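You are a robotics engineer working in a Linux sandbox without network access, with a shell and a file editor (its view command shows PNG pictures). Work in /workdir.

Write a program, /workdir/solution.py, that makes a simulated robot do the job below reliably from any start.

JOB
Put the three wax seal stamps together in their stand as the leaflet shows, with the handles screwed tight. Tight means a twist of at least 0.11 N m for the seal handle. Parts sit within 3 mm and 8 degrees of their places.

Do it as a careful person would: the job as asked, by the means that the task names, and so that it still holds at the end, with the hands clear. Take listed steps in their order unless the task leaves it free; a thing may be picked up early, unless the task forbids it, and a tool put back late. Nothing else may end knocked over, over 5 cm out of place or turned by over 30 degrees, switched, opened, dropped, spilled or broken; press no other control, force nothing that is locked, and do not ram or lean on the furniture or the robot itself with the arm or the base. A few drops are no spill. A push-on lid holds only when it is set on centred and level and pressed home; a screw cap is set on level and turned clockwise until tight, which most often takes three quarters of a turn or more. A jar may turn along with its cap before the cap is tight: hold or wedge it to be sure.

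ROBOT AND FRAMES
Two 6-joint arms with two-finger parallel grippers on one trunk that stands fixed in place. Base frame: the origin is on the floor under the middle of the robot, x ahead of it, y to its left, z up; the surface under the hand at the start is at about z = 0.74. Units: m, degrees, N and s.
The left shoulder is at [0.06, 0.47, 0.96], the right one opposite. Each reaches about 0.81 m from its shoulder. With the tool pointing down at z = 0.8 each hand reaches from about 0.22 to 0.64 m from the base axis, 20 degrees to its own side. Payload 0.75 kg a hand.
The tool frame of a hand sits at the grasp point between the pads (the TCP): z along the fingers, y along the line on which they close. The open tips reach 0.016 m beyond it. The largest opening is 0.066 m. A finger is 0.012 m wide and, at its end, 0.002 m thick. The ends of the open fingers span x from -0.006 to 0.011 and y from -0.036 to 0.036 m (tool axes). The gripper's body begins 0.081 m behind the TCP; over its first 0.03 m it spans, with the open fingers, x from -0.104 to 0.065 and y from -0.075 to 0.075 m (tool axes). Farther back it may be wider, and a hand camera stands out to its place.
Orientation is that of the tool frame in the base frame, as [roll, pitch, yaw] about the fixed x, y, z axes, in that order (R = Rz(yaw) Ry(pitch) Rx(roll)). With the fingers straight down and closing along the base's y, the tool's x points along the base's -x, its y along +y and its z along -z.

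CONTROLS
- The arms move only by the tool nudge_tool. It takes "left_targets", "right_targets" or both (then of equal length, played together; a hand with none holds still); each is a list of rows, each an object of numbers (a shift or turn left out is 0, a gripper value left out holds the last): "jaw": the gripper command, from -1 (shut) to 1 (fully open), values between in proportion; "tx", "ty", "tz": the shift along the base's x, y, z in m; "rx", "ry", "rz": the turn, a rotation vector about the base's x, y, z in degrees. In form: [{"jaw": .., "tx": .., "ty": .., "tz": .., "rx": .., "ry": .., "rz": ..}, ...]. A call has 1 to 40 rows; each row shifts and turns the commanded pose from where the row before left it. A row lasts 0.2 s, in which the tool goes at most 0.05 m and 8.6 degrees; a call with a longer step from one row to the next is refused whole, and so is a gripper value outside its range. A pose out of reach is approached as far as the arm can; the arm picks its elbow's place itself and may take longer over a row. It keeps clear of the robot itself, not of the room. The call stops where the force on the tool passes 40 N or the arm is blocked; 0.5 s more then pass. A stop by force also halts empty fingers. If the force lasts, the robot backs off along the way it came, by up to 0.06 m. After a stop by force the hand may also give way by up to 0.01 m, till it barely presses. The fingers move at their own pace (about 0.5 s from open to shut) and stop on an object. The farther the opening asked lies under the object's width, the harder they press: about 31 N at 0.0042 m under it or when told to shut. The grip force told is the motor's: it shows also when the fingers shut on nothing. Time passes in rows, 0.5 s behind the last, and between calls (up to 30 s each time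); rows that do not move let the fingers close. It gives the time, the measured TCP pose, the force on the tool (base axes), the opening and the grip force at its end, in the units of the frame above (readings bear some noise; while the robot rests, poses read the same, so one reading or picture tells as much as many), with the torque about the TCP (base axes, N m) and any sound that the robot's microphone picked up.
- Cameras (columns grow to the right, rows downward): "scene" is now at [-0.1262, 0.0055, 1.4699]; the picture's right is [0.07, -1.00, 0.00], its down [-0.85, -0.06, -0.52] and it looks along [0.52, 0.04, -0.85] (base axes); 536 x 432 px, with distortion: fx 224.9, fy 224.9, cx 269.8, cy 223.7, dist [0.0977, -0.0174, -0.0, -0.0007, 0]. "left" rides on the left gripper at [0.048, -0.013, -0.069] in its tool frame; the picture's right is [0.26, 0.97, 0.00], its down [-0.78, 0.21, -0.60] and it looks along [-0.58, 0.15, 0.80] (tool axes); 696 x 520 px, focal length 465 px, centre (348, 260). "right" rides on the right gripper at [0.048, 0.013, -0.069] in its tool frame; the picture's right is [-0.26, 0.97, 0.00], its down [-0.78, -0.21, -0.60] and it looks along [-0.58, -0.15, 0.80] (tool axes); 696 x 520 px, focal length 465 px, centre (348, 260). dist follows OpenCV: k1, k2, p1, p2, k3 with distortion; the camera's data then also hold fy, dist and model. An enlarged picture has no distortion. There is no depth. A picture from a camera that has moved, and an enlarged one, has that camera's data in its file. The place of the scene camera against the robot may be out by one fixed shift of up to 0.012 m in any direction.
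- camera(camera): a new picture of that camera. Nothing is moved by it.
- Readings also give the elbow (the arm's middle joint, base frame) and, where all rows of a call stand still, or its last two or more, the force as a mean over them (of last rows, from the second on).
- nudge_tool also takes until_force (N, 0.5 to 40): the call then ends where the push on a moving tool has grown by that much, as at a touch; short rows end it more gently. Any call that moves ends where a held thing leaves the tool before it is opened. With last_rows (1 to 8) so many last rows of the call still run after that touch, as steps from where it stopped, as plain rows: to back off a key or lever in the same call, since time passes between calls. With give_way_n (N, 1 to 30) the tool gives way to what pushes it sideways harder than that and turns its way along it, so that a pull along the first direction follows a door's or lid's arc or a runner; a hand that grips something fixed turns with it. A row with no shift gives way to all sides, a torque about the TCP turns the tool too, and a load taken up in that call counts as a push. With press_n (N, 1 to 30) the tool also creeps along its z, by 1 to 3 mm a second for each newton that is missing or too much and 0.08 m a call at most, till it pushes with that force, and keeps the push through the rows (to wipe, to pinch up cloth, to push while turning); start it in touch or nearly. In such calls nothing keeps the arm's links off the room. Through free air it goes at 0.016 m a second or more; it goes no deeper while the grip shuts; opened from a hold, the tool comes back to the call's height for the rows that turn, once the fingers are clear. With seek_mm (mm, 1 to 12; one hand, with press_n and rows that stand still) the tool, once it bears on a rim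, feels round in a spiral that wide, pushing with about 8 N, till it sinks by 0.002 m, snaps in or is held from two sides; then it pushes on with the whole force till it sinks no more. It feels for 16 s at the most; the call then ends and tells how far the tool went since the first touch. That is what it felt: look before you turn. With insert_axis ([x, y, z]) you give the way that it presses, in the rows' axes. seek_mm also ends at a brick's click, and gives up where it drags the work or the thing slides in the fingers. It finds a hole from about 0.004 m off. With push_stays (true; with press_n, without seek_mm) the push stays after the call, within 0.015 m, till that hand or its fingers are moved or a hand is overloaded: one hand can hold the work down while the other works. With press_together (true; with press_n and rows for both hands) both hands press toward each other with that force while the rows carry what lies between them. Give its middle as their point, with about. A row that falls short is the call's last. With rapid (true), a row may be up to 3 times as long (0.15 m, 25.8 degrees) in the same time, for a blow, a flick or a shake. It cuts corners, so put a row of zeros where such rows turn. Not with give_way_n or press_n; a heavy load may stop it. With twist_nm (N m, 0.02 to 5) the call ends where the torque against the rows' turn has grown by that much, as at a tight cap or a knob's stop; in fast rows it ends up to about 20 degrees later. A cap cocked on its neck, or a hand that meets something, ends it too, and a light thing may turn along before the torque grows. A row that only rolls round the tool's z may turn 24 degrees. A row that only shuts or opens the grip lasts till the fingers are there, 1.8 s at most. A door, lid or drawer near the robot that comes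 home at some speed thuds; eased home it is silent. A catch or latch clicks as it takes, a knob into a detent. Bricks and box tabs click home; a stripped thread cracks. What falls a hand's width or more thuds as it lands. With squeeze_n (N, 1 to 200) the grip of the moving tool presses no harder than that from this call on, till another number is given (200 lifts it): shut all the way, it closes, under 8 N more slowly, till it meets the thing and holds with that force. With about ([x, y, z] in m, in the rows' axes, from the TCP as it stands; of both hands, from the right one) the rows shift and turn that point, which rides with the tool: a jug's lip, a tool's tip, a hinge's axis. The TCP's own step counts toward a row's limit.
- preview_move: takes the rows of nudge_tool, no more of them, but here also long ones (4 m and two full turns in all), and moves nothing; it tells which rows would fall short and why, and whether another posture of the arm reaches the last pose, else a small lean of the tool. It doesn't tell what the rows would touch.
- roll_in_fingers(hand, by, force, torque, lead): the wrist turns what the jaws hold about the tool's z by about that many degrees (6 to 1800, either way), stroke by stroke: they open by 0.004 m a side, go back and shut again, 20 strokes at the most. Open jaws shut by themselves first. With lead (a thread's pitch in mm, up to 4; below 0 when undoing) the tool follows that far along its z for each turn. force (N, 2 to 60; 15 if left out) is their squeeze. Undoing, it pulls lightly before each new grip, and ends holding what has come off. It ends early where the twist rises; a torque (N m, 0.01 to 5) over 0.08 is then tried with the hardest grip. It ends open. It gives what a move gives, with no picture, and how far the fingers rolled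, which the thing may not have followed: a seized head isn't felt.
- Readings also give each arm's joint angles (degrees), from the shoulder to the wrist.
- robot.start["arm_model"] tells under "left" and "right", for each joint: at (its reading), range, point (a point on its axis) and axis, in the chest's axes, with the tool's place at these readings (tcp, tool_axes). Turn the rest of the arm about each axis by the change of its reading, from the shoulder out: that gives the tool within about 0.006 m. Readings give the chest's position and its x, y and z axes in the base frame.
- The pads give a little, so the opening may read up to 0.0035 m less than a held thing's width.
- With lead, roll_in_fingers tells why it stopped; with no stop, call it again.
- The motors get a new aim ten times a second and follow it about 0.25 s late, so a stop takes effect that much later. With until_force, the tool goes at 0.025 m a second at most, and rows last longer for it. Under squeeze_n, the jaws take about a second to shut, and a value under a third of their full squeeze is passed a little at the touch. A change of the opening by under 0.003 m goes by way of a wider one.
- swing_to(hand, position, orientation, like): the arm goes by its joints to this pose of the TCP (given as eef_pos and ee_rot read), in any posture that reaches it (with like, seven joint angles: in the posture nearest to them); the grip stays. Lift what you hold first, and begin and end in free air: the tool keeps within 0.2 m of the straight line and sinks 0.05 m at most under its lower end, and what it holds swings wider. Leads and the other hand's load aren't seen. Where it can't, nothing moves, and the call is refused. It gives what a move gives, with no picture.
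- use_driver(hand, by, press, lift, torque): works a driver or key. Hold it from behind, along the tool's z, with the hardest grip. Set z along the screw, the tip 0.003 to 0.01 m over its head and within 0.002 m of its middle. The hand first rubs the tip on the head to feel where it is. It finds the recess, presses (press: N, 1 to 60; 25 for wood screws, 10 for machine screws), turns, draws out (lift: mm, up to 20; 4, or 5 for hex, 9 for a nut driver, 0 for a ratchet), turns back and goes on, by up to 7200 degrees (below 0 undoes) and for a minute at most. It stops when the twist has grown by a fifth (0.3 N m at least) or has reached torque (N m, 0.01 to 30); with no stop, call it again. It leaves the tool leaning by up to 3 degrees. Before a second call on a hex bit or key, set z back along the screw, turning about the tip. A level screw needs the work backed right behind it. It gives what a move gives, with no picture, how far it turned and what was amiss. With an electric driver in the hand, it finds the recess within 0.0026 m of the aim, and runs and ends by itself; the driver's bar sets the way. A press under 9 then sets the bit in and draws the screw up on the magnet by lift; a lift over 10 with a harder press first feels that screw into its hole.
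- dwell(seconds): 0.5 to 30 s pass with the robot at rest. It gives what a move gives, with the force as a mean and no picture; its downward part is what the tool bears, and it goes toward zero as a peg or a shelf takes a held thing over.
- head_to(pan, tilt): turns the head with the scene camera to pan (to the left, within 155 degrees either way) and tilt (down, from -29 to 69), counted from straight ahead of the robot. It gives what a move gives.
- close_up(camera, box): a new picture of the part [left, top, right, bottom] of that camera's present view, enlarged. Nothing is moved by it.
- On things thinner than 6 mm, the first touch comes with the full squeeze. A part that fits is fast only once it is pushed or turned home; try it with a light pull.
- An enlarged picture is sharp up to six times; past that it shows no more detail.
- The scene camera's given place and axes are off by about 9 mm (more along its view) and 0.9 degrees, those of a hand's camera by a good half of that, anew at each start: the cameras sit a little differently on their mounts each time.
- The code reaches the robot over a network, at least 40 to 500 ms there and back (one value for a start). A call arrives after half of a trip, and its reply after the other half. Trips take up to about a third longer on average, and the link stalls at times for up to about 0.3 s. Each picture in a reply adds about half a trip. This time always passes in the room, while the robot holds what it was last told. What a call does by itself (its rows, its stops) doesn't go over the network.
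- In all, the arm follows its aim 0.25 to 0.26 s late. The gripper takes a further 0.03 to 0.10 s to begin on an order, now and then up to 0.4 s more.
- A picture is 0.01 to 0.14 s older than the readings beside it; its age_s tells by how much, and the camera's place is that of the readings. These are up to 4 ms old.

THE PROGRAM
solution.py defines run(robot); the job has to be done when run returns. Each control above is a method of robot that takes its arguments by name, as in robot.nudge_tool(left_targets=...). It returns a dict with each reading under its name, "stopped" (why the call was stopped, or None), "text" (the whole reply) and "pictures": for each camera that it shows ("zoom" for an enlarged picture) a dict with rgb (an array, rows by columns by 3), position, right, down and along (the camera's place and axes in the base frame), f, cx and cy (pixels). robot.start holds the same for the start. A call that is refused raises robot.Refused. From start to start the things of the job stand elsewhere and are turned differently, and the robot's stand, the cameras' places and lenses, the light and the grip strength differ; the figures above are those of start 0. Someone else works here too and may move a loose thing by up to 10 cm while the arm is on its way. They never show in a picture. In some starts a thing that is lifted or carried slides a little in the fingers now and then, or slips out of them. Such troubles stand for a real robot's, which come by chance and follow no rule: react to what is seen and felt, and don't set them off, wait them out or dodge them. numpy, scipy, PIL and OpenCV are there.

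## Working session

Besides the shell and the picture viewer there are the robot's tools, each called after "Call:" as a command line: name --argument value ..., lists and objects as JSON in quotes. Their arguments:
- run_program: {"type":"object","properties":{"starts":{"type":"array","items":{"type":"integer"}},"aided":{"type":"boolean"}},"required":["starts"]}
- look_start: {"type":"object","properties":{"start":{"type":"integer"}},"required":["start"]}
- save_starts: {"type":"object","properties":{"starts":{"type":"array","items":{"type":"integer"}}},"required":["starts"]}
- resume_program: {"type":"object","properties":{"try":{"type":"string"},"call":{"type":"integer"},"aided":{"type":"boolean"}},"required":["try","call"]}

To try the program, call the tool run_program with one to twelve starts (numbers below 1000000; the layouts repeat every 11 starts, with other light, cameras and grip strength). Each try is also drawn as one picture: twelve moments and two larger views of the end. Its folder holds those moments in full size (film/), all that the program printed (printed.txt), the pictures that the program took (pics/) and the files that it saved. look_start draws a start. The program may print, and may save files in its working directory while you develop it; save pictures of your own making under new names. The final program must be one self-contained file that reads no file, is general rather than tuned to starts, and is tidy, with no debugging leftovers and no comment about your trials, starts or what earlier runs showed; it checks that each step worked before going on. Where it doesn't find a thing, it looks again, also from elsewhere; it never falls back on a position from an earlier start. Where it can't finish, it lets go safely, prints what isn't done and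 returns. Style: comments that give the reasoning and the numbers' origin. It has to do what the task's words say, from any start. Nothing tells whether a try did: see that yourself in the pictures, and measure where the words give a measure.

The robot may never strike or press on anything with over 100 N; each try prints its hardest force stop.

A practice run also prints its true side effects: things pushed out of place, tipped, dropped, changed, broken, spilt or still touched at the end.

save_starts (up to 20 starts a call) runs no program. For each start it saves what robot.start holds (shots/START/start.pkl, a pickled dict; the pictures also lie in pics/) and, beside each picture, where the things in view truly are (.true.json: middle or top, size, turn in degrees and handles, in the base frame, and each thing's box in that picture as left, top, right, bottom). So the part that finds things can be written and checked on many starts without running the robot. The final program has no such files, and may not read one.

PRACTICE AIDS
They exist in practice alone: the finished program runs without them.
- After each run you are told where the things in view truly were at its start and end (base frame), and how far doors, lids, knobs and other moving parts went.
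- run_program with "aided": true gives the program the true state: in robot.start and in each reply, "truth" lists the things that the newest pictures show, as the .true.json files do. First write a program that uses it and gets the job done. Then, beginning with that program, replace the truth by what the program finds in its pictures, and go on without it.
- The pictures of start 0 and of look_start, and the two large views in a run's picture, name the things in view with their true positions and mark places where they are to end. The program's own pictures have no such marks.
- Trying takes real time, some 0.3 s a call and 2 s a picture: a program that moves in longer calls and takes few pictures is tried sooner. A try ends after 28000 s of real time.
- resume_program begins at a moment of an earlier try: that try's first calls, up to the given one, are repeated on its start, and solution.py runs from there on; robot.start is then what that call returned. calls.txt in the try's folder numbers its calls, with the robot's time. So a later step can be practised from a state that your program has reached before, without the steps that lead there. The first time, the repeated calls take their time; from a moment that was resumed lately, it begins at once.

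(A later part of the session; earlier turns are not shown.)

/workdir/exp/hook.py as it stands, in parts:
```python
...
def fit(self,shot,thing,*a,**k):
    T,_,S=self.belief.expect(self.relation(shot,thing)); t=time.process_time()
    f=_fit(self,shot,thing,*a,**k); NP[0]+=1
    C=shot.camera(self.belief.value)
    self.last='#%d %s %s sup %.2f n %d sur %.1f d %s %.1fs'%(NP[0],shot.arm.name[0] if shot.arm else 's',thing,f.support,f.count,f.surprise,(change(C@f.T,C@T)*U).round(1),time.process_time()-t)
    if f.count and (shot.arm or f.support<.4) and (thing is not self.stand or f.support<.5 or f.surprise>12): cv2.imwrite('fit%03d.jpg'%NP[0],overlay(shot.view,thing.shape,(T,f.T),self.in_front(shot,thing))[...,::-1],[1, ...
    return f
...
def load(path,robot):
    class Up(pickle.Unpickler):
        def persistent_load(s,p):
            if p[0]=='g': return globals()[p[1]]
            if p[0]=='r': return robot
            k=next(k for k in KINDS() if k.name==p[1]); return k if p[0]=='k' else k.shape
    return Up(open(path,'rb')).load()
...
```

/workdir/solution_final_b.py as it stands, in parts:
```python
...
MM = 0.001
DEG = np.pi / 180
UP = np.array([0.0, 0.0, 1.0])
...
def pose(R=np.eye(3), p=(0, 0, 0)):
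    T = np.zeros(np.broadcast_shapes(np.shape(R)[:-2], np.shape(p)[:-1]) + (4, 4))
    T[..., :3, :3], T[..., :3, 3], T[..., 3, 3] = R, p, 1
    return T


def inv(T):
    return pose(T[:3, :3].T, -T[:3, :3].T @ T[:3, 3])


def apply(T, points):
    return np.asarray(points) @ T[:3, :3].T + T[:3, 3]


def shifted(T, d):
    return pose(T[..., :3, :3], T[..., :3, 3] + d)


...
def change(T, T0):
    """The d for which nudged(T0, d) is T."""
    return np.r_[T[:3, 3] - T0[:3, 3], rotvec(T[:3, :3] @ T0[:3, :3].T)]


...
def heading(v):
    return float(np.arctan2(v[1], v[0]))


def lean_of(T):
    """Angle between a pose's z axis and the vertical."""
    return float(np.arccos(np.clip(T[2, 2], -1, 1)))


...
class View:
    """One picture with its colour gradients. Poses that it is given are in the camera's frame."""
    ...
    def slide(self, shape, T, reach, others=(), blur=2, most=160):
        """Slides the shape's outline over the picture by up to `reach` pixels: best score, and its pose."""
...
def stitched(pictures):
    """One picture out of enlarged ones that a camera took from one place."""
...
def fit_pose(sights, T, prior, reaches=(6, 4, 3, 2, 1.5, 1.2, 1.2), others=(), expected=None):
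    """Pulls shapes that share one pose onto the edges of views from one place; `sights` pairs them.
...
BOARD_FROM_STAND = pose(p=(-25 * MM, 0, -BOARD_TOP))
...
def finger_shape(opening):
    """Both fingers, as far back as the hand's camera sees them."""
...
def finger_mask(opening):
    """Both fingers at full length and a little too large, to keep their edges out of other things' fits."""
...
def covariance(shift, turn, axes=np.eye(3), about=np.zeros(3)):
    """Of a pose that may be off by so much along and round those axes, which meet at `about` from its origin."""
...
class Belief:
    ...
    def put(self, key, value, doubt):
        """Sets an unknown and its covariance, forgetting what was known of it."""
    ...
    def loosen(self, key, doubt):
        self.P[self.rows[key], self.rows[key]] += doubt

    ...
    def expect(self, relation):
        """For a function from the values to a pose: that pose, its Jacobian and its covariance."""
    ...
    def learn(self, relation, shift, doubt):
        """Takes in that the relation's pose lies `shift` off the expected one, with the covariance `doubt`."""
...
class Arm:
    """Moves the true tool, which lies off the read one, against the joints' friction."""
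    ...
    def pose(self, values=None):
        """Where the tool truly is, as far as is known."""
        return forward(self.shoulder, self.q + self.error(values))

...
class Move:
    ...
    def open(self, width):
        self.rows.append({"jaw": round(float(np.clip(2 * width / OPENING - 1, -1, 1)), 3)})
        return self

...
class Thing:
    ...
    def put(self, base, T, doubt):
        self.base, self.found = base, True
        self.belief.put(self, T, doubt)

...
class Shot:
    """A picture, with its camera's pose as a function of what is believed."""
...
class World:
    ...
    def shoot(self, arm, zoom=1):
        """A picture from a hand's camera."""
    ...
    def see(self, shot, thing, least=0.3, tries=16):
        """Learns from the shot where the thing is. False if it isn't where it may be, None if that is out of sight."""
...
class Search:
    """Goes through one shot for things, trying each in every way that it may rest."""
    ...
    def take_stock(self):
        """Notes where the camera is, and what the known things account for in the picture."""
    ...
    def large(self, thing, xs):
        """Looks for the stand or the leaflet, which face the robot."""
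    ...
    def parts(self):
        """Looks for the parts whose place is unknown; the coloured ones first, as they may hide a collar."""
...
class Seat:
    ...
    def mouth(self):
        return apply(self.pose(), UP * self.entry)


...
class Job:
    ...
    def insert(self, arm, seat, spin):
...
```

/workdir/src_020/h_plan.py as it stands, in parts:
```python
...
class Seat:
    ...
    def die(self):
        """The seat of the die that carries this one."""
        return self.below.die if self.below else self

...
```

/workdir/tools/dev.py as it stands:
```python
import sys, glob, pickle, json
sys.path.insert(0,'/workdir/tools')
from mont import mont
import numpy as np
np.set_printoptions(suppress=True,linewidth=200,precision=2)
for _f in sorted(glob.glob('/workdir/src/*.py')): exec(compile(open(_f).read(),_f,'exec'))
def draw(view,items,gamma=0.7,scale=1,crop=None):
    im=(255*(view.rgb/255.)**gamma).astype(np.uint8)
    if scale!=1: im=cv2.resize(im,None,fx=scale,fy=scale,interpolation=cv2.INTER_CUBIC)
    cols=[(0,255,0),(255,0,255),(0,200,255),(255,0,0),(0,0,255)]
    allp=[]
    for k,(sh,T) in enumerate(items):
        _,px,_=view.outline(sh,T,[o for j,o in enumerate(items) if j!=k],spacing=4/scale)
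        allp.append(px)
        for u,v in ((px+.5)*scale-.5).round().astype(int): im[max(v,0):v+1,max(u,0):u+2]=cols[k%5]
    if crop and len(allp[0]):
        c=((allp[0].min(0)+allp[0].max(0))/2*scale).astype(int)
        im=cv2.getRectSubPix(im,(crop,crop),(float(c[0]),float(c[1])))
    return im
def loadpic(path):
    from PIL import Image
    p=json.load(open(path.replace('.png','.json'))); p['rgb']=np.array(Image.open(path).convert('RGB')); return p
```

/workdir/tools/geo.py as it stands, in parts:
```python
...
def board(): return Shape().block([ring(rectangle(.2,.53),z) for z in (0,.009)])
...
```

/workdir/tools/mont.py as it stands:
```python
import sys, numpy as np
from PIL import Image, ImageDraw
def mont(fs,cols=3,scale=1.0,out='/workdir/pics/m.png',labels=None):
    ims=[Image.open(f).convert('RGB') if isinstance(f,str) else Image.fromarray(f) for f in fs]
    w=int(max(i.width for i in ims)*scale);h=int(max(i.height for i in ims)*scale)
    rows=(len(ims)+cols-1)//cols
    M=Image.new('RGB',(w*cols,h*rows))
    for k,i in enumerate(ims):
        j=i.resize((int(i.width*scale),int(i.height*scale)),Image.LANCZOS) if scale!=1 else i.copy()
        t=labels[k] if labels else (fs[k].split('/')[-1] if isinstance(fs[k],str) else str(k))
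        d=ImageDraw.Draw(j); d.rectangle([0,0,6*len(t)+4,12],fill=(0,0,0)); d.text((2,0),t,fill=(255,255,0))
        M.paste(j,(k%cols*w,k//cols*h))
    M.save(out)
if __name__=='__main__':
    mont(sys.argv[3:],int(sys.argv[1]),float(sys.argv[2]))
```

```bash
cd /workdir && cat > tools/pm.py <<'E'
"""montage of a run's pictures: pm.py RUN n1 n2 ... (picture numbers)"""
import sys,glob,cv2,numpy as np
run=sys.argv[1]; ts=[]
for n in sys.argv[2:]:
    f=glob.glob(f'/workdir/runs/{run}/pics/{int(n):03d}_*.png')[0]
    h=cv2.resize(cv2.imread(f),(400,300),interpolation=cv2.INTER_AREA)
    cv2.putText(h,f.split('/')[-1][:-4],(5,22),0,.7,(0,0,255),2); ts.append(h)
while len(ts)%4: ts.append(0*ts[0])
cv2.imwrite('/tmp/m.png',np.vstack([np.hstack(ts[i:i+4]) for i in range(0,len(ts),4)]))
E
for s in 205 209; do ls runs/039_start$s/pics/*.png | sed 's/.*\///; s/.png//; s/_zoom/z/; s/_left/L/; s/_right/R/; s/_scene/S/' | sort -n | tr '\n' ' ' | cut -c1-1500; echo; echo; done
```

```text
000L 000R 000S 005S 006z 007z 008z 009z 010z 011z 012z 013z 014z 015z 016z 017z 018z 020z 021z 024L 026L 030L 032L 037R 039R 043R 046R 052L 054L 060L 064L 065z 073z 078z 084L 086L 093L 097L 098z 106z 110z 115L 118L 123L 126L 127z 141z 145z 150L 152L 157L 161L 162z 174z 178z 184R 186R 193R 198R 199z 205z 209z 215L 217L 222L 226L 227z 237z 241z 247R 249R 256R 260R 261z 271z 278R 281R 283R 294R 305R 315R 325R 332z 336R 338R 342R 345R 346z 356z 358R 359z 365R 370R 375z 379z 381S 382z 383z 384z 385z 386z 387z 388z 389z 390z 391z 392z 393z 394z 395z 396z 398L 401R 404L 408R 411L 414R 417L 420R 424L 427R 431L 434S 435z 436z 437z 438z 439z 440z 441z 442z 443z 444z 445z 446z 447z 448z 449z 452L 455R 458L 462R 465L 468R 471L 474R 477L 481R 484L 487R 490S 491z 492z 493z 494z 495z 496z 497z 498z 499z 500z 501z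 502z 503z 504z 505z 507L 510R 513L 516R 519L 523R 526L 529R 532L 535R 538L 542R 545S 546z 547z 548z 549z 550z 551z 552z 553z 554z 555z 556z 557z 558z 559z 560z 562L 565R 568L 571R 574L 578R 581L 584R 587L 590R 593L 596R 599S 600z 601z 602z 603z 604z 605z 606z 607z 608z 609z 610z 611z 612z 613z 614z 616L 619R 622L 625R 628L 631R 635L 638R 641L 644R 647L 650R 653R 655R 660R 664R 665z 677z 683R 686R 688R 699R 708R 718R 727z 729S 730z 731z 732z 733z 734z 735z 736z 737z 738z 739z 740z 741z 742z 743z 744z 


000L 000R 000S 005S 006z 007z 008z 009z 010z 011z 012z 013z 016L 018L 022L 025L 029R 031R 035R 039R 045L 047L 053L 057L 058z 069z 074z 082R 086S 087z 088z 089z 090z 091z 092z 093z 094z 098L 101L 106L 111L 112z 125z 130z 135L 137L 143L 146L 147z 161z 166z 171L 173L 180L 183L 184z 194z 199z 205R 207R 213R 218R 219z 232z 234R 235z 246z 250z 256L 262z 264S 265z 266z 267z 268z 269z 270z 271z 272z 275L 277L 285z 287S 288z 289z 290z 291z 292z 293z 294z 295z 298L 304z 306S 307z 308z 309z 310z 311z 312z 313z 314z 317L 323z 325S 326z 327z 328z 329z 330z 331z 332z 333z 336L 338L 346z 348S 349z 350z 351z 352z 353z 354z 355z 356z 359R 363z 366S 367z 368z 369z 370z 371z 372z 373z 374z 377L 382z 385S 386z 387z 388z 389z 390z 391z 392z 393z 396L 398L 406z 408S 409z 410z 411z 412z 413z 414z 415z 416z 419R 423z 425S 426z 427z 428z 429z 430z 431z 432z 433z 436R 440z 442S 443z 444z 445z 446z 447z 448z 449z 450z 453L 455L 463z 465S 466z 467z 468z 469z 470z 471z 472z 473z 476L 481z 483S 484z 485z 486z 487z 488z 489z 490z 491z 494L 499z 501S 502z 503z 504z 505z 506z 507z 508z 509z 512R 514R 520z 522S 523z 524z 525z 526z 527z 528z 529z 530z 533R 537z 539S 540z 541z 542z 543z 544z 545z 546z 547z 551L 557z 559S 560z 561z 562z 563z 564z 565z 566z 567z 570L 572L 579z 581S 582z 583z 584z 585z 586z 587z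 588z 589z 592R 596z 598S 599z 600z 601z 602z 603z 604z 605z 606z 609L 614z 616S 617z 618z 619z 620z 621z 622z 623z 624z 627R 629R 635z 637S 638z 639z 640z 641z 642z 643z 644z 645z 648L 653z 655S 656z 657z 
```

```bash
cd /workdir && python3 tools/pm.py 039_start205 336 338 342 345 346 356 358 359 365 370 375 379; grep -n "" runs/039_start205/calls.txt | sed -n '285,335p' | awk '{split($1,a,":"); printf "%s:%s:%s ", a[2],$2,substr($4,1,3)}'
```

```text
285:610.6:nud 286:616.2:nud 287:616.5:clo 288:619.7:nud 289:623.1:nud 290:623.3:cam 291:626.4:nud 292:626.6:cam 293:629.0:nud 294:631.1:nud 295:637.2:nud 296:637.5:cam 297:639.5:nud 298:644.5:nud 299:644.8:cam 300:645.3:clo 301:647.2:nud 302:648.4:nud 303:649.6:nud 304:650.8:nud 305:652.0:nud 306:653.0:nud 307:654.0:nud 308:655.0:nud 309:655.5:clo 310:658.1:nud 311:658.3:cam 312:658.9:clo 313:660.6:nud 314:661.6:nud 315:663.6:nud 316:668.4:nud 317:672.6:nud 318:672.9:cam 319:675.7:nud 320:679.9:nud 321:681.2:nud 322:683.4:nud 323:683.7:cam 324:684.9:nud 325:691.1:nud 326:696.0:nud 327:696.4:clo 328:701.9:nud 329:703.3:nud 330:708.5:nud 331:708.7:clo 332:714.7:nud 333:714.9:cam 334:715.3:clo 335:715.7:clo 
```

View /tmp/m.png

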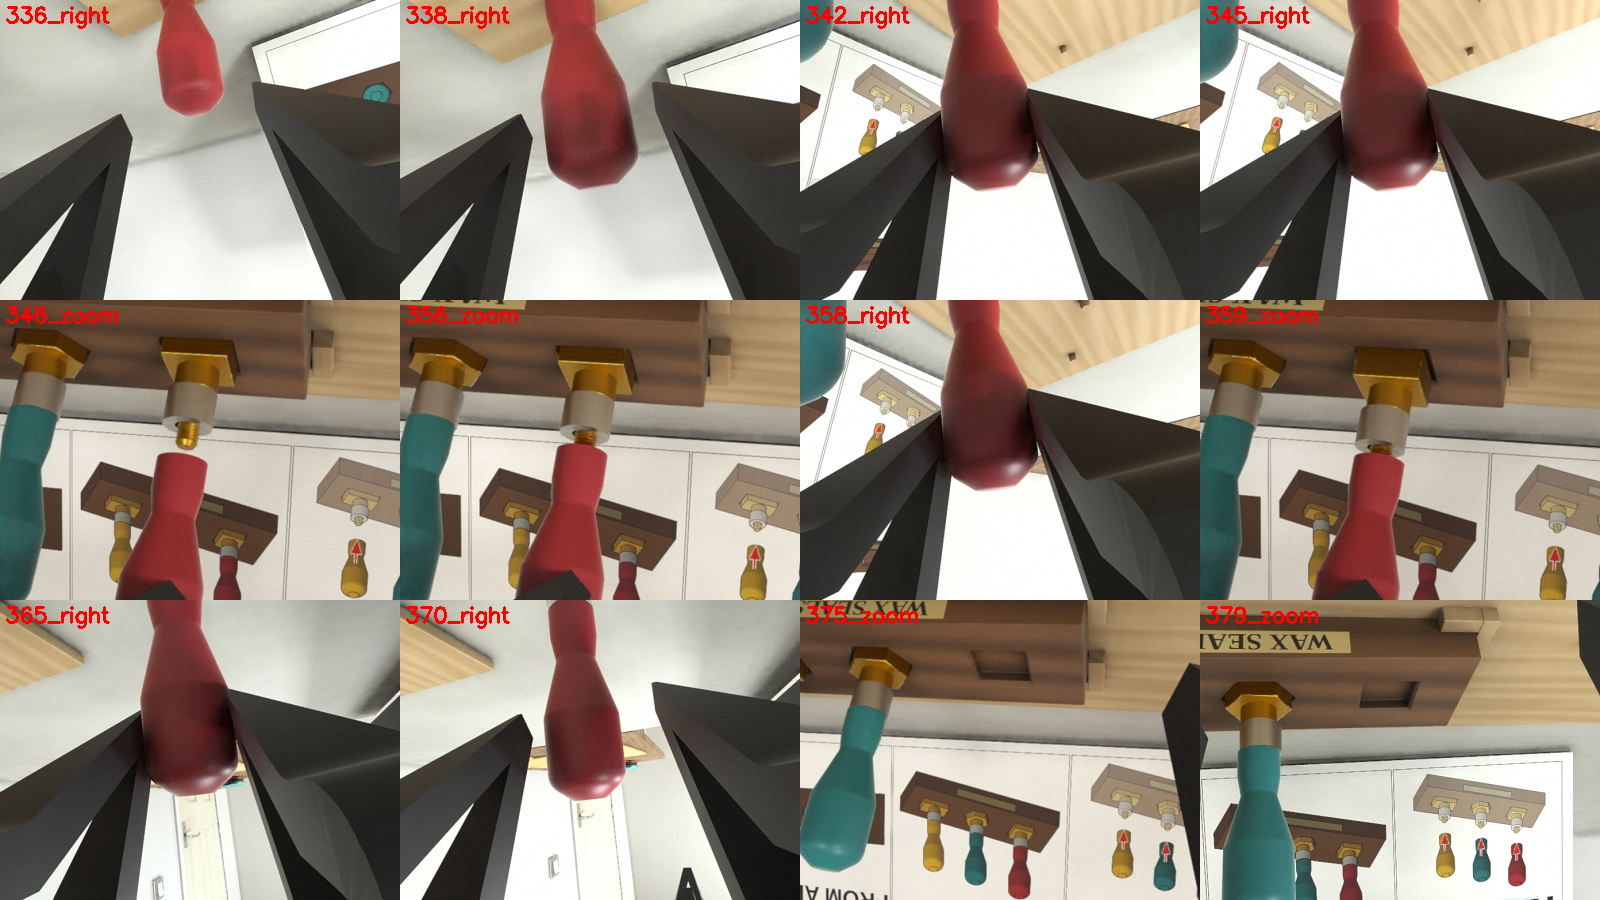

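Call:
save_starts --starts '[205,209]'

```text
shots/205: start.pkl, pics/000_scene.true.json, pics/000_right.true.json, pics/000_left.true.json
shots/209: start.pkl, pics/000_scene.true.json, pics/000_right.true.json, pics/000_left.true.json
```

```bash
cd /workdir && cat src/e_arm.py | sed -n '60,270p'; cat src/d_belief.py
```

```text
        if "left_eef_pos" in reply:
            self.reading = reply
        fault = reply.get("stopped") or next((key for key in reply if "out of reach" in key), None)
        if fault:   # that leaves the aims of both arms about where the tools are, so they have to be set anew
            for arm in self.arms:
                arm.aim, arm.synced = forward(arm.shoulder, arm.q), False
            raise Halted(fault)
        return reply


class Arm:
    """Moves the true tool, which lies off the read one, against the joints' friction."""

    # A joint is a spring (N m per radian, from the force readings) with dry friction: it moves only
    # once its aim leads it by the angles of `leads`, and rests wherever the lead lies between them.
    STIFFNESS = np.array([1.6, 2.2, 2.8, 0.7, 0.8, 0.4]) / DEG
    OFFSET = np.diag(np.array([1.0, 1.5, 1.5, 2.5, 2.5, 3.5]) * DEG) ** 2       # between motor and link
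    WANDER = np.diag(np.array([0.04, 0.05, 0.08, 0.15, 0.15, 0.15]) * DEG) ** 2  # its part that goes with posture
    # Within the joints' own ranges, but the elbow stays bent by 23 degrees: straighter than that, its
    # friction reads as the 40 N that stop a move. The wrist stays bent too, or its rolls would race,
    # and the upper arm doesn't lean far back, where it would meet the wall.
    RANGE = np.array([[-170, -24, CRANK / DEG + 23, -150, 12, -165], [170, 69.5, 165, 150, 120, 165]]) * DEG

    def __init__(self, link, belief, name):
        self.link, self.belief, self.name = link, belief, name
        self.sign = 1 if name == "left" else -1
        self.shoulder = (np.round(link.reading["chest position"], 3)
                         + link.robot.start["arm_model"][name]["point"][1])
        self.aim, self.synced, self.parked, self.load = None, False, False, None
        self.extra_lead = np.zeros((2, 6))
        self.last_seen = self.q
        link.arms.append(self)
        belief.put((name, "offset"), np.zeros(6), self.OFFSET)
        belief.put((name, "wander"), np.zeros(6), self.WANDER)

    def reading(self, what):
        return self.link.reading[f"{self.name}_{what}"]

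    @property
    def q(self):
        R = Rotation.from_euler("xyz", self.reading("ee_rot"), degrees=True).as_matrix()
        return inverse(self.shoulder, pose(R, self.reading("eef_pos")))

    @property
    def width(self):
        return self.reading("gripper_width")

    def error(self, values=None):
        values = values or self.belief.value
        return values[self.name, "offset"] + values[self.name, "wander"]

    def pose(self, values=None):
        """Where the tool truly is, as far as is known."""
        return forward(self.shoulder, self.q + self.error(values))

    def jacobian(self, q):
        T = forward(self.shoulder, q)
        return np.array([change(forward(self.shoulder, q + d), T) for d in 1e-5 * np.eye(6)]).T / 1e-5

    def leads(self, q):
        """How far the aim has to lead each joint that is to move backwards, and forwards."""
        out = UPPER_ARM * np.sin(q[1] + CRANK) + FOREARM * np.sin(q[1] + q[2]) - 0.5   # loads the shoulder
        return self.extra_lead + DEG * np.array([[-0.18, -2.8 - 5.4 * out, -0.87, -0.2, -0.3, -0.22],
                                                 [0.18, -0.33 - 1.5 * out, 0.08, 0.2, 0.18, 0.22]])

    def swing(self, T):
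        """Goes to a read pose through free air. Rows are steps from the aim, and only this sets it outright."""
        angles = Rotation.from_matrix(T[:3, :3]).as_euler("xyz", degrees=True).round(1)
        place = T[:3, 3].round(4)
        self.link.call("swing_to", hand=self.name, position=place.tolist(), orientation=angles.tolist(),
                       like=list(self.reading("joint angles")))
        self.aim = pose(Rotation.from_euler("xyz", angles, degrees=True).as_matrix(), place)
        self.synced = True

    def go(self, *legs):
        """Follows true joint angles through free air, and learns from how far the joints fell short."""
        move = Move(self)
        for leg in legs:
            move.through(leg).wait(1)
        move.wait(1).run()
        short = (move.q - self.q).clip(-0.5 * DEG, 0.5 * DEG)
        for joint in np.flatnonzero(np.abs(move.last_run) > 1 * DEG):
            self.extra_lead[int(move.last_run[joint] > 0), joint] += 0.15 * short[joint]

    def straight(self, A, B, step):
        return inverse(self.shoulder, np.array(line(A, B, step, 6 * DEG)))

    def between(self, a, b):
        """A way by the joints, which keeps the wrist bent if it is bent at both ends."""
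        d = change(forward(self.shoulder, b), forward(self.shoulder, a))
        n = int(max(norm(d[:3]) / 0.035, norm(d[3:]) / (7 * DEG), np.abs(b - a).max() / (9 * DEG))) + 1
        return np.linspace(a, b, n + 1)[1:]

    def raised(self, T, by):
        """T lifted, and drawn in where that would stretch an arm that is nearly straight."""
        wrist = backed(T, WRIST_TO_TCP)[..., :3, 3] - self.shoulder
        before, after = (np.linalg.norm(v, axis=-1, keepdims=True) for v in (wrist, wrist + UP * by))
        return shifted(T, (wrist + UP * by) * np.minimum(1, before.clip(0.56) / after) - wrist)

    def strain(self, tools):
        """A cost that grows from 0 as a tool pose brings a joint near the end of its range; infinite beyond."""
        q = inverse(self.shoulder, tools) - self.error()
        left = np.minimum(q - self.RANGE[0], self.RANGE[1] - q)
        nearness = (1 - left / (np.array([10, 4, 17, 130, 18, 145]) * DEG)).clip(0)
        return np.where(left > 0, [1, 1, 4, 1, 1.5, 1.2] * nearness ** 2, np.inf).sum(-1)

    def trim(self, point, goal):
        """Brings a point of the tool over a goal. The azimuth and the wrist's pitch do it, since they
        have the least friction; the tool tilts by a third of a degree for each millimetre."""
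        aim = self.q + self.leads(self.q).mean(0)   # no joint is about to move
        step = np.zeros(6)
        for turn in range(7):
            tool = self.pose()
            miss = (goal - apply(tool, point))[:2]
            if turn and norm(miss) < (0.25 + 0.05 * turn) * MM:
                break
            J = self.jacobian(self.q)
            J = (J[:3] + np.cross(J[3:].T, tool[:3, :3] @ point).T)[:2]
            step[[0, 4]] = np.linalg.solve(J[:, [0, 4]], miss).clip(-2 * DEG, 2 * DEG)
            aim += 0.8 * step if turn else step
            # The arm follows small changes of its aim in steps of over a millimetre. A jog of the
            # shoulder's aim, too small to move that joint, makes it take up the rest.
            Move(self).aim_at(aim - [0, 0.7 * DEG, 0, 0, 0, 0]).aim_at(aim).run()

    def sinking(self):
        """How the tool moves for each radian of the shoulder: mostly down, and a little inward."""
        return self.jacobian(self.q)[:3, 1]

    def sink(self, depth):
        """Lowers the tool by the shoulder alone, so that friction keeps the other joints as they are trimmed.
        It ends that far down, or bearing on something with the 3 N that two idle steps build up."""
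        aim, goal, idle = inverse(self.shoulder, self.aim), self.pose()[2, 3] - depth, 0
        aim[1] = self.q[1] + self.leads(self.q)[1, 1]
        while idle < 2 and self.pose()[2, 3] > goal:
            height = self.pose()[2, 3]
            step = np.clip(height - goal + MM, 2.5 * MM, 4 * MM)
            aim[1] -= step / self.sinking()[2]
            Move(self).aim_at(aim).run()
            idle = idle + 1 if height - self.pose()[2, 3] < step / 3 else 0

    def jiggle(self):
        """Goes on bearing down, which works a part down a lead-in, while the tool rolls to and fro by
        4 degrees and the azimuth and the wrist's pitch push it about with some 2 N."""
        aim, move = inverse(self.shoulder, self.aim) + [0, 0.4 * DEG, 0, 0, 0, 0], Move(self)
        for phase in np.arange(1, 19) * np.pi / 9:
            move.aim_at(aim + DEG * np.array([0.5, 0, 0, 0, 0.6, 4]) * np.sin(phase * np.array([2, 0, 0, 0, 1, 3])))
        move.wait(1).run()


class Move:
    """Collects one arm's rows, with the aim leading each joint by what its friction takes."""

    def __init__(self, arm):
        self.arm, self.rows = arm, []
        self.q, self.push, self.last_run = arm.q, np.zeros(6), np.zeros(6)
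        back, ahead = arm.leads(self.q)
        # 0 where the joint is about to move backwards, 1 where forwards.
        self.taut = np.clip((inverse(arm.shoulder, arm.aim) - self.q - back) / (ahead - back), 0, 1)

    def aim_at(self, q):
        arm = self.arm
        for T in line(arm.aim, forward(arm.shoulder, q), 0.049, 8.55 * DEG):
            d = change(T, arm.aim)
            d = np.r_[d[:3].round(4), (d[3:] / DEG).round(2)]   # as the robot rounds them
            arm.aim = nudged(arm.aim, np.r_[d[:3], d[3:] * DEG])
            self.rows.append(dict(zip(("tx", "ty", "tz", "rx", "ry", "rz"), d.tolist())))
        return self

    def _aim(self, taut):
        back, ahead = self.arm.leads(self.q)
        self.aim_at(self.q + back + taut * (ahead - back) + self.push)

    def _push(self, down):
        return -down * self.arm.jacobian(self.q)[2] / Arm.STIFFNESS if down else np.zeros(6)

    def through(self, route, down=0.0):
        """Goes through true joint angles, a row for each, pressing down with `down` newtons meanwhile."""
        for k, goal in enumerate(route):
            step = goal - self.arm.error() - self.q
            self.last_run = np.where(step * self.last_run < 0, step, self.last_run + step)
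            taut = np.clip(self.taut + step / (0.1 * DEG), 0, 1)
            if k == 0 and abs(taut - self.taut)[1:3].max() > 0.3:
                # Shoulder and elbow first take up their slack, or the other joints would run ahead.
                self._aim(0.15 * self.taut + 0.85 * taut)
            self.q, self.taut = self.q + step, taut
            self.push = self._push(down)
            self._aim(taut)
        return self

    def press(self, down, rows=1):
        """Changes the downward push where the tool stands."""
        first, last = self.push, self._push(down)
        for k in range(1, rows + 1):
            self.push = first + (last - first) * k / rows
            self._aim(self.taut)
        return self

    def open(self, width):
        self.rows.append({"jaw": round(float(np.clip(2 * width / OPENING - 1, -1, 1)), 3)})
        return self

    def shut(self):
        return self.open(0)

    def wait(self, rows):
        self.rows += [{}] * rows
        return self

    def run(self, **options):
        for first in range(0, len(self.rows), 40):
            self.arm.link.call("nudge_tool", **{f"{self.arm.name}_targets": self.rows[first:first + 40]}, **options)


# ---------------------------------------------------------------- what is known, and how well

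def covariance(shift, turn, axes=np.eye(3), about=np.zeros(3)):
    """Of a pose that may be off by so much along and round those axes, which meet at `about` from its origin."""
    A = np.zeros((6, 6))
    A[:3, :3] = axes * np.broadcast_to(shift, 3)
    A[3:, 3:] = axes * np.broadcast_to(turn, 3)
    A[:3, 3:] = np.cross(about, A[3:, 3:].T).T
    return A @ A.T


class Belief:
    """A Kalman filter over named vectors and poses: the robot's own errors and the things' places.

    Every sighting ties a camera to a thing, so the arms get calibrated while they work.
    """

    def __init__(self):
        self.value, self.rows, self.P = {}, {}, np.zeros((0, 0))

    def put(self, key, value, doubt):
        """Sets an unknown and its covariance, forgetting what was known of it."""
        if key not in self.rows:
            self.rows[key] = slice(len(self.P), len(self.P) + len(doubt))
            self.P = np.pad(self.P, (0, len(doubt)))
        self.value[key] = np.array(value, float)
        self.P[self.rows[key]] = self.P[:, self.rows[key]] = 0
        self.loosen(key, doubt)

    def loosen(self, key, doubt):
        self.P[self.rows[key], self.rows[key]] += doubt

    def fade(self, key, keep, doubt):
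        """Lets a passing error decay towards zero and be replaced by a new one."""
        self.value[key] = keep * self.value[key]
        self.P[self.rows[key]] *= keep
        self.P[:, self.rows[key]] *= keep
        self.loosen(key, (1 - keep ** 2) * doubt)

    @staticmethod
    def _moved(value, d):
        return nudged(value, d) if value.ndim == 2 else value + d

    def expect(self, relation):
        """For a function from the values to a pose: that pose, its Jacobian and its covariance."""
        asked = _Asked(self.value)
        T = relation(asked)
        J = np.zeros((6, len(self.P)))
        for key in asked.keys:
            rows = self.rows[key]
            for row, d in enumerate(1e-5 * np.eye(rows.stop - rows.start), rows.start):
                J[:, row] = change(relation({**self.value, key: self._moved(self.value[key], d)}), T) / 1e-5
        return T, J, J @ self.P @ J.T + covariance(0.03 * MM, 0.02 * DEG)

    def learn(self, relation, shift, doubt):
        """Takes in that the relation's pose lies `shift` off the expected one, with the covariance `doubt`."""
        T, J, S = self.expect(relation)
        link, weight = self.P @ J.T, np.linalg.inv(S + doubt)
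        learned = nudged(T, S @ weight @ shift)
        for _ in range(2):   # twice, as the first errors are too large to be linear
            step = link @ np.linalg.solve(S, change(learned, relation(self.value)))
            self.value = {key: self._moved(value, step[self.rows[key]]) for key, value in self.value.items()}
        self.P -= link @ weight @ link.T
        self.P = (self.P + self.P.T) / 2


class _Asked:
    """Notes which values a relation depends on."""

    def __init__(self, values):
        self.values, self.keys = values, set()

    def __getitem__(self, key):
        self.keys.add(key)
        return self.values[key]
```

```bash
cd /workdir && cat > tools/off.py <<'E'
"""a Job built offline on a saved start, fed with a run's pictures"""
from dev import *
class Off:
    def __init__(s,run,start):
        class R: pass
        R.start=pickle.load(open('/workdir/shots/%d/start.pkl'%start,'rb'))
        s.job=Job(R); s.w=s.job.world; s.D='/workdir/runs/%s/pics/'%run
        for a in s.w.arms: a.parked=True
        s.width=0.066
        Arm.width=property(lambda a:s.width)
        w=s.w
        w.fingers=lambda shot:[(finger_mask(s.width),inv(w.belief.value[shot.arm.name,'mount']))] if shot.arm else []
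    def pic(s,n): return loadpic(glob.glob(s.D+'%03d_*.png'%n)[0])
    def scene(s,n):
        ps=[];k=n+1
        while glob.glob(s.D+'%03d_zoom.png'%k) and s.pic(k)['position'][2]>1.3: ps.append(s.pic(k)); k+=1
        view=View(stitched(ps)); return Shot(view,lambda v:view.told@v['scene'])
    def hand(s,n,side):
        view=View(s.pic(n)); s.w.picture=lambda *k:view; return s.w.shoot(s.w.arms[side])
    def begin(s,n,cal):
        w=s.w; se=Search(w,s.scene(n)); se.large(w.stand,(.5,.62))
        w.board.put(w.stand,BOARD_FROM_STAND,covariance([MM,MM,.2*MM],np.array([.05,.05,.4])*DEG)); w.see(se.shot,w.board)
        se.take_stock(); se.large(w.leaflet,(.75,.85)); se.parts()
        for side in (0,1):
            a=w.arms[side]; m=cal[side]
            sights=[(View(s.pic(k)),finger_shape(x)) for k,x in zip(m[:2],(50*MM,14*MM))]
            rel=lambda v:inv(v[a.name,'mount']); T,_,S=w.belief.expect(rel); view,shape=sights[0]
            f=max((view.slide(shape,shifted(T,UP*d*MM),90,blur=6) for d in range(-12,13,4)),key=lambda f:f[0])[1]
            fit=fit_pose(sights,pose(T[:3,:3],f[:3,3]),np.linalg.inv(S),(16,12,8,6,4,3,2,1.5,1.5),expected=T)
            if fit.support>.4: w.belief.learn(rel,fit.shift,fit.doubt)
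            for k in m[2:]:
                sh=s.hand(k,side); print('cal',k,w.see(sh,w.stand,least=.4,tries=96),w.see(sh,w.board))
def tell(p): return '%s %s tilt %.0f az %.0f'%(p,(apply(p.pose(),p.kind.middle)*1e3).round(0),lean_of(p.pose())/DEG,heading(p.pose()[:3,2])/DEG) if p.found else '%s none'%p
E
cat > /tmp/o205.py <<'E'
import sys; sys.path.insert(0,'/workdir/tools')
from off import *
o=Off('039_start205',205); o.begin(5,[(24,26,30,32),(37,39,43,46)]); w=o.w; job=o.job
for p in w.parts: p.found=False
for seat,part in zip(job.seats[:7],[w.dies[0],w.dies[2],w.dies[1]]+w.collars+[w.handles[1]]):
    seat.part=part; part.put(seat.base,seat.local,covariance(.7*MM,3*DEG if part.kind.period else DEG))
seat=job.seats[7]; h=w.handles[0]
ims=[]
for n,z in ((346,5),(356,-2),(359,5)):
    sh=o.hand(n,0); w.belief.loosen(('left','wander'),Arm.WANDER*4)
    print(n,'stand',w.see(sh,w.stand),[ (str(b.part),w.see(sh,b.part)) for b in reversed(seat.stack[1:])])
    for b in seat.stack[1:]:
        f=w.fit(sh,b.part,16); print('   ',b.part,'sup %.2f n %d sur %.1f'%(f.support,f.count,f.surprise),(change(b.part.local,b.local)*1e3)[:3])
    h.put(seat.base,shifted(seat.local,UP*(3+z)*MM),covariance(2*MM,2*DEG))
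    f=w.fit(sh,h,32); print('   handle sup %.2f n %d'%(f.support,f.count),w.see(sh,h),'foot-mouth',(h.pose()[:3,3]-seat.mouth())*1e3,'lean',lean_of(h.pose())/DEG)
    back=inv(sh.camera(w.belief.value))
    ims.append(draw(sh.view,[(t.shape,back@t.pose()) for t in (h,seat.below.part,seat.die.part)],scale=1.5)[:640,350:850])
cv2.imwrite('/tmp/m.png',np.hstack(ims)[...,::-1])
E
cd tools && python3 /tmp/o205.py
```

```text
cal 30 True True
cal 32 True True
cal 43 True True
cal 46 True True
346 stand True [('square die', True), ('collar', True)]
    collar sup 0.59 n 139 sur 0.4 [-0.04 -0.58  0.33]
    square die sup 0.60 n 200 sur 8.7 [-0.27  0.23 -0.51]
   handle sup 0.60 n 238 True foot-mouth [ 0.28 -0.28  5.66] lean 0.4125229095811467
356 stand True [('square die', True), ('collar', True)]
    collar sup 0.60 n 138 sur 0.3 [-0.09 -0.59  0.36]
    square die sup 0.51 n 222 sur 0.2 [-0.33  0.2  -0.6 ]
   handle sup 0.56 n 247 True foot-mouth [-0.27 -0.24 -0.43] lean 1.6407746617474543
359 stand True [('square die', True), ('collar', True)]
    collar sup 0.55 n 138 sur 0.5 [-0.14 -0.6   0.39]
    square die sup 0.58 n 197 sur 0.1 [0.17 0.38 0.85]
   handle sup 0.54 n 237 True foot-mouth [-1.34 -0.25 -0.58] lean 1.3333848839881945
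```

View /tmp/m.png

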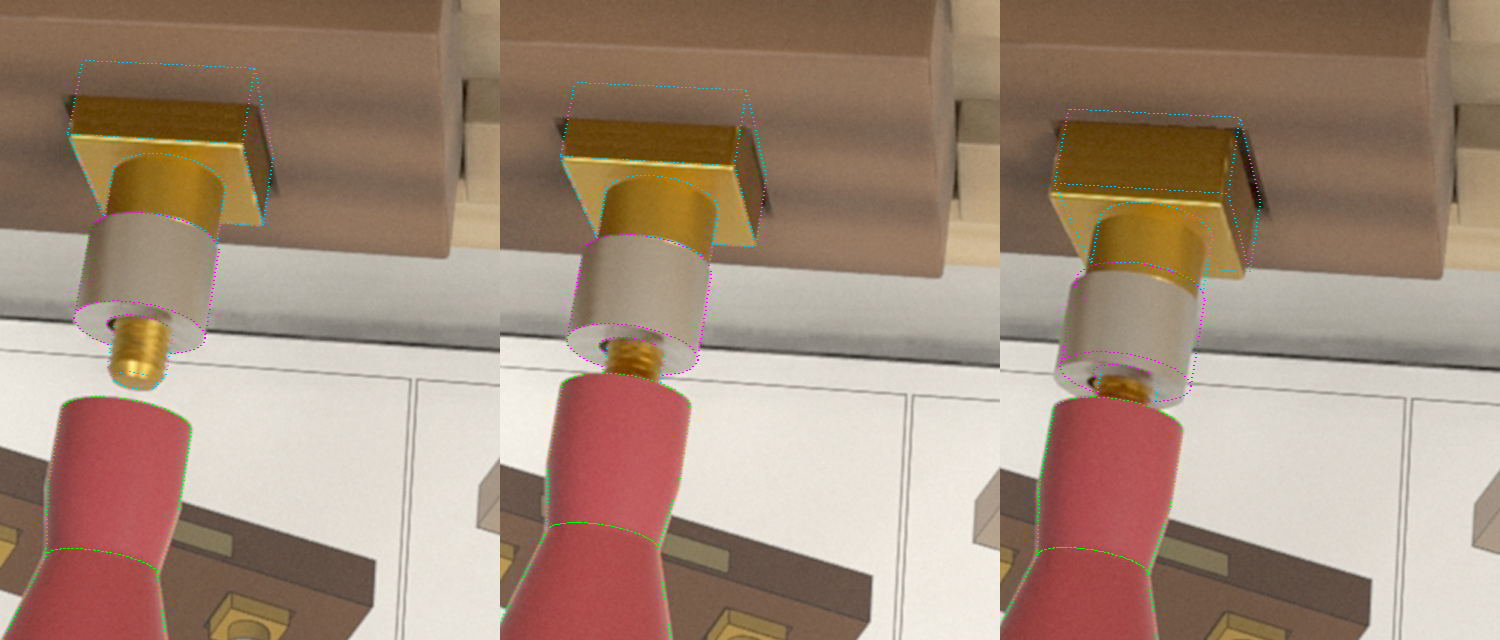

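```bash
cd /workdir && python3 tools/pm.py 039_start209 256 262 275 277 298 317 336 338 359 377 396 398; cat > /tmp/o209.py <<'E'
import sys; sys.path.insert(0,'/workdir/tools')
from off import *
o=Off('039_start209',209); o.begin(5,[(16,18,22,25),(29,31,35,39)]); w=o.w; job=o.job
for p in w.parts: print(tell(p))
ims=[]
for n in (5,86,264,287,348):
    sh=o.scene(n); ims.append(cv2.resize(sh.view.rgb,None,fx=.62,fy=.62,interpolation=cv2.INTER_AREA)); print(ims[-1].shape)
H=min(i.shape[0] for i in ims); W=min(i.shape[1] for i in ims); ims=[i[:H,:W] for i in ims]
cv2.imwrite('/tmp/m2.png',np.vstack([np.hstack(ims[:2]),np.hstack(ims[2:4])])[...,::-1])
E
cd tools && python3 /tmp/o209.py
```

```text
cal 22 True True
cal 25 True True
cal 35 True True
cal 39 True True
square die [448. -81. 769.] tilt 0 az 57
hexagonal die [259. 263. 760.] tilt 0 az -139
oblong die [496. 198. 769.] tilt 0 az 140
collar [343.  57. 746.] tilt 0 az -33
collar [ 474. -230.  755.] tilt 0 az -23
collar [588.  -3. 755.] tilt 0 az 6
red handle [ 519. -241.  784.] tilt 0 az 36
teal handle [569. 227. 784.] tilt 0 az 44
yellow handle [299. -96. 775.] tilt 0 az -24
(534, 1286, 3)
(534, 1286, 3)
(534, 1286, 3)
(534, 1286, 3)
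(534, 1286, 3)
```

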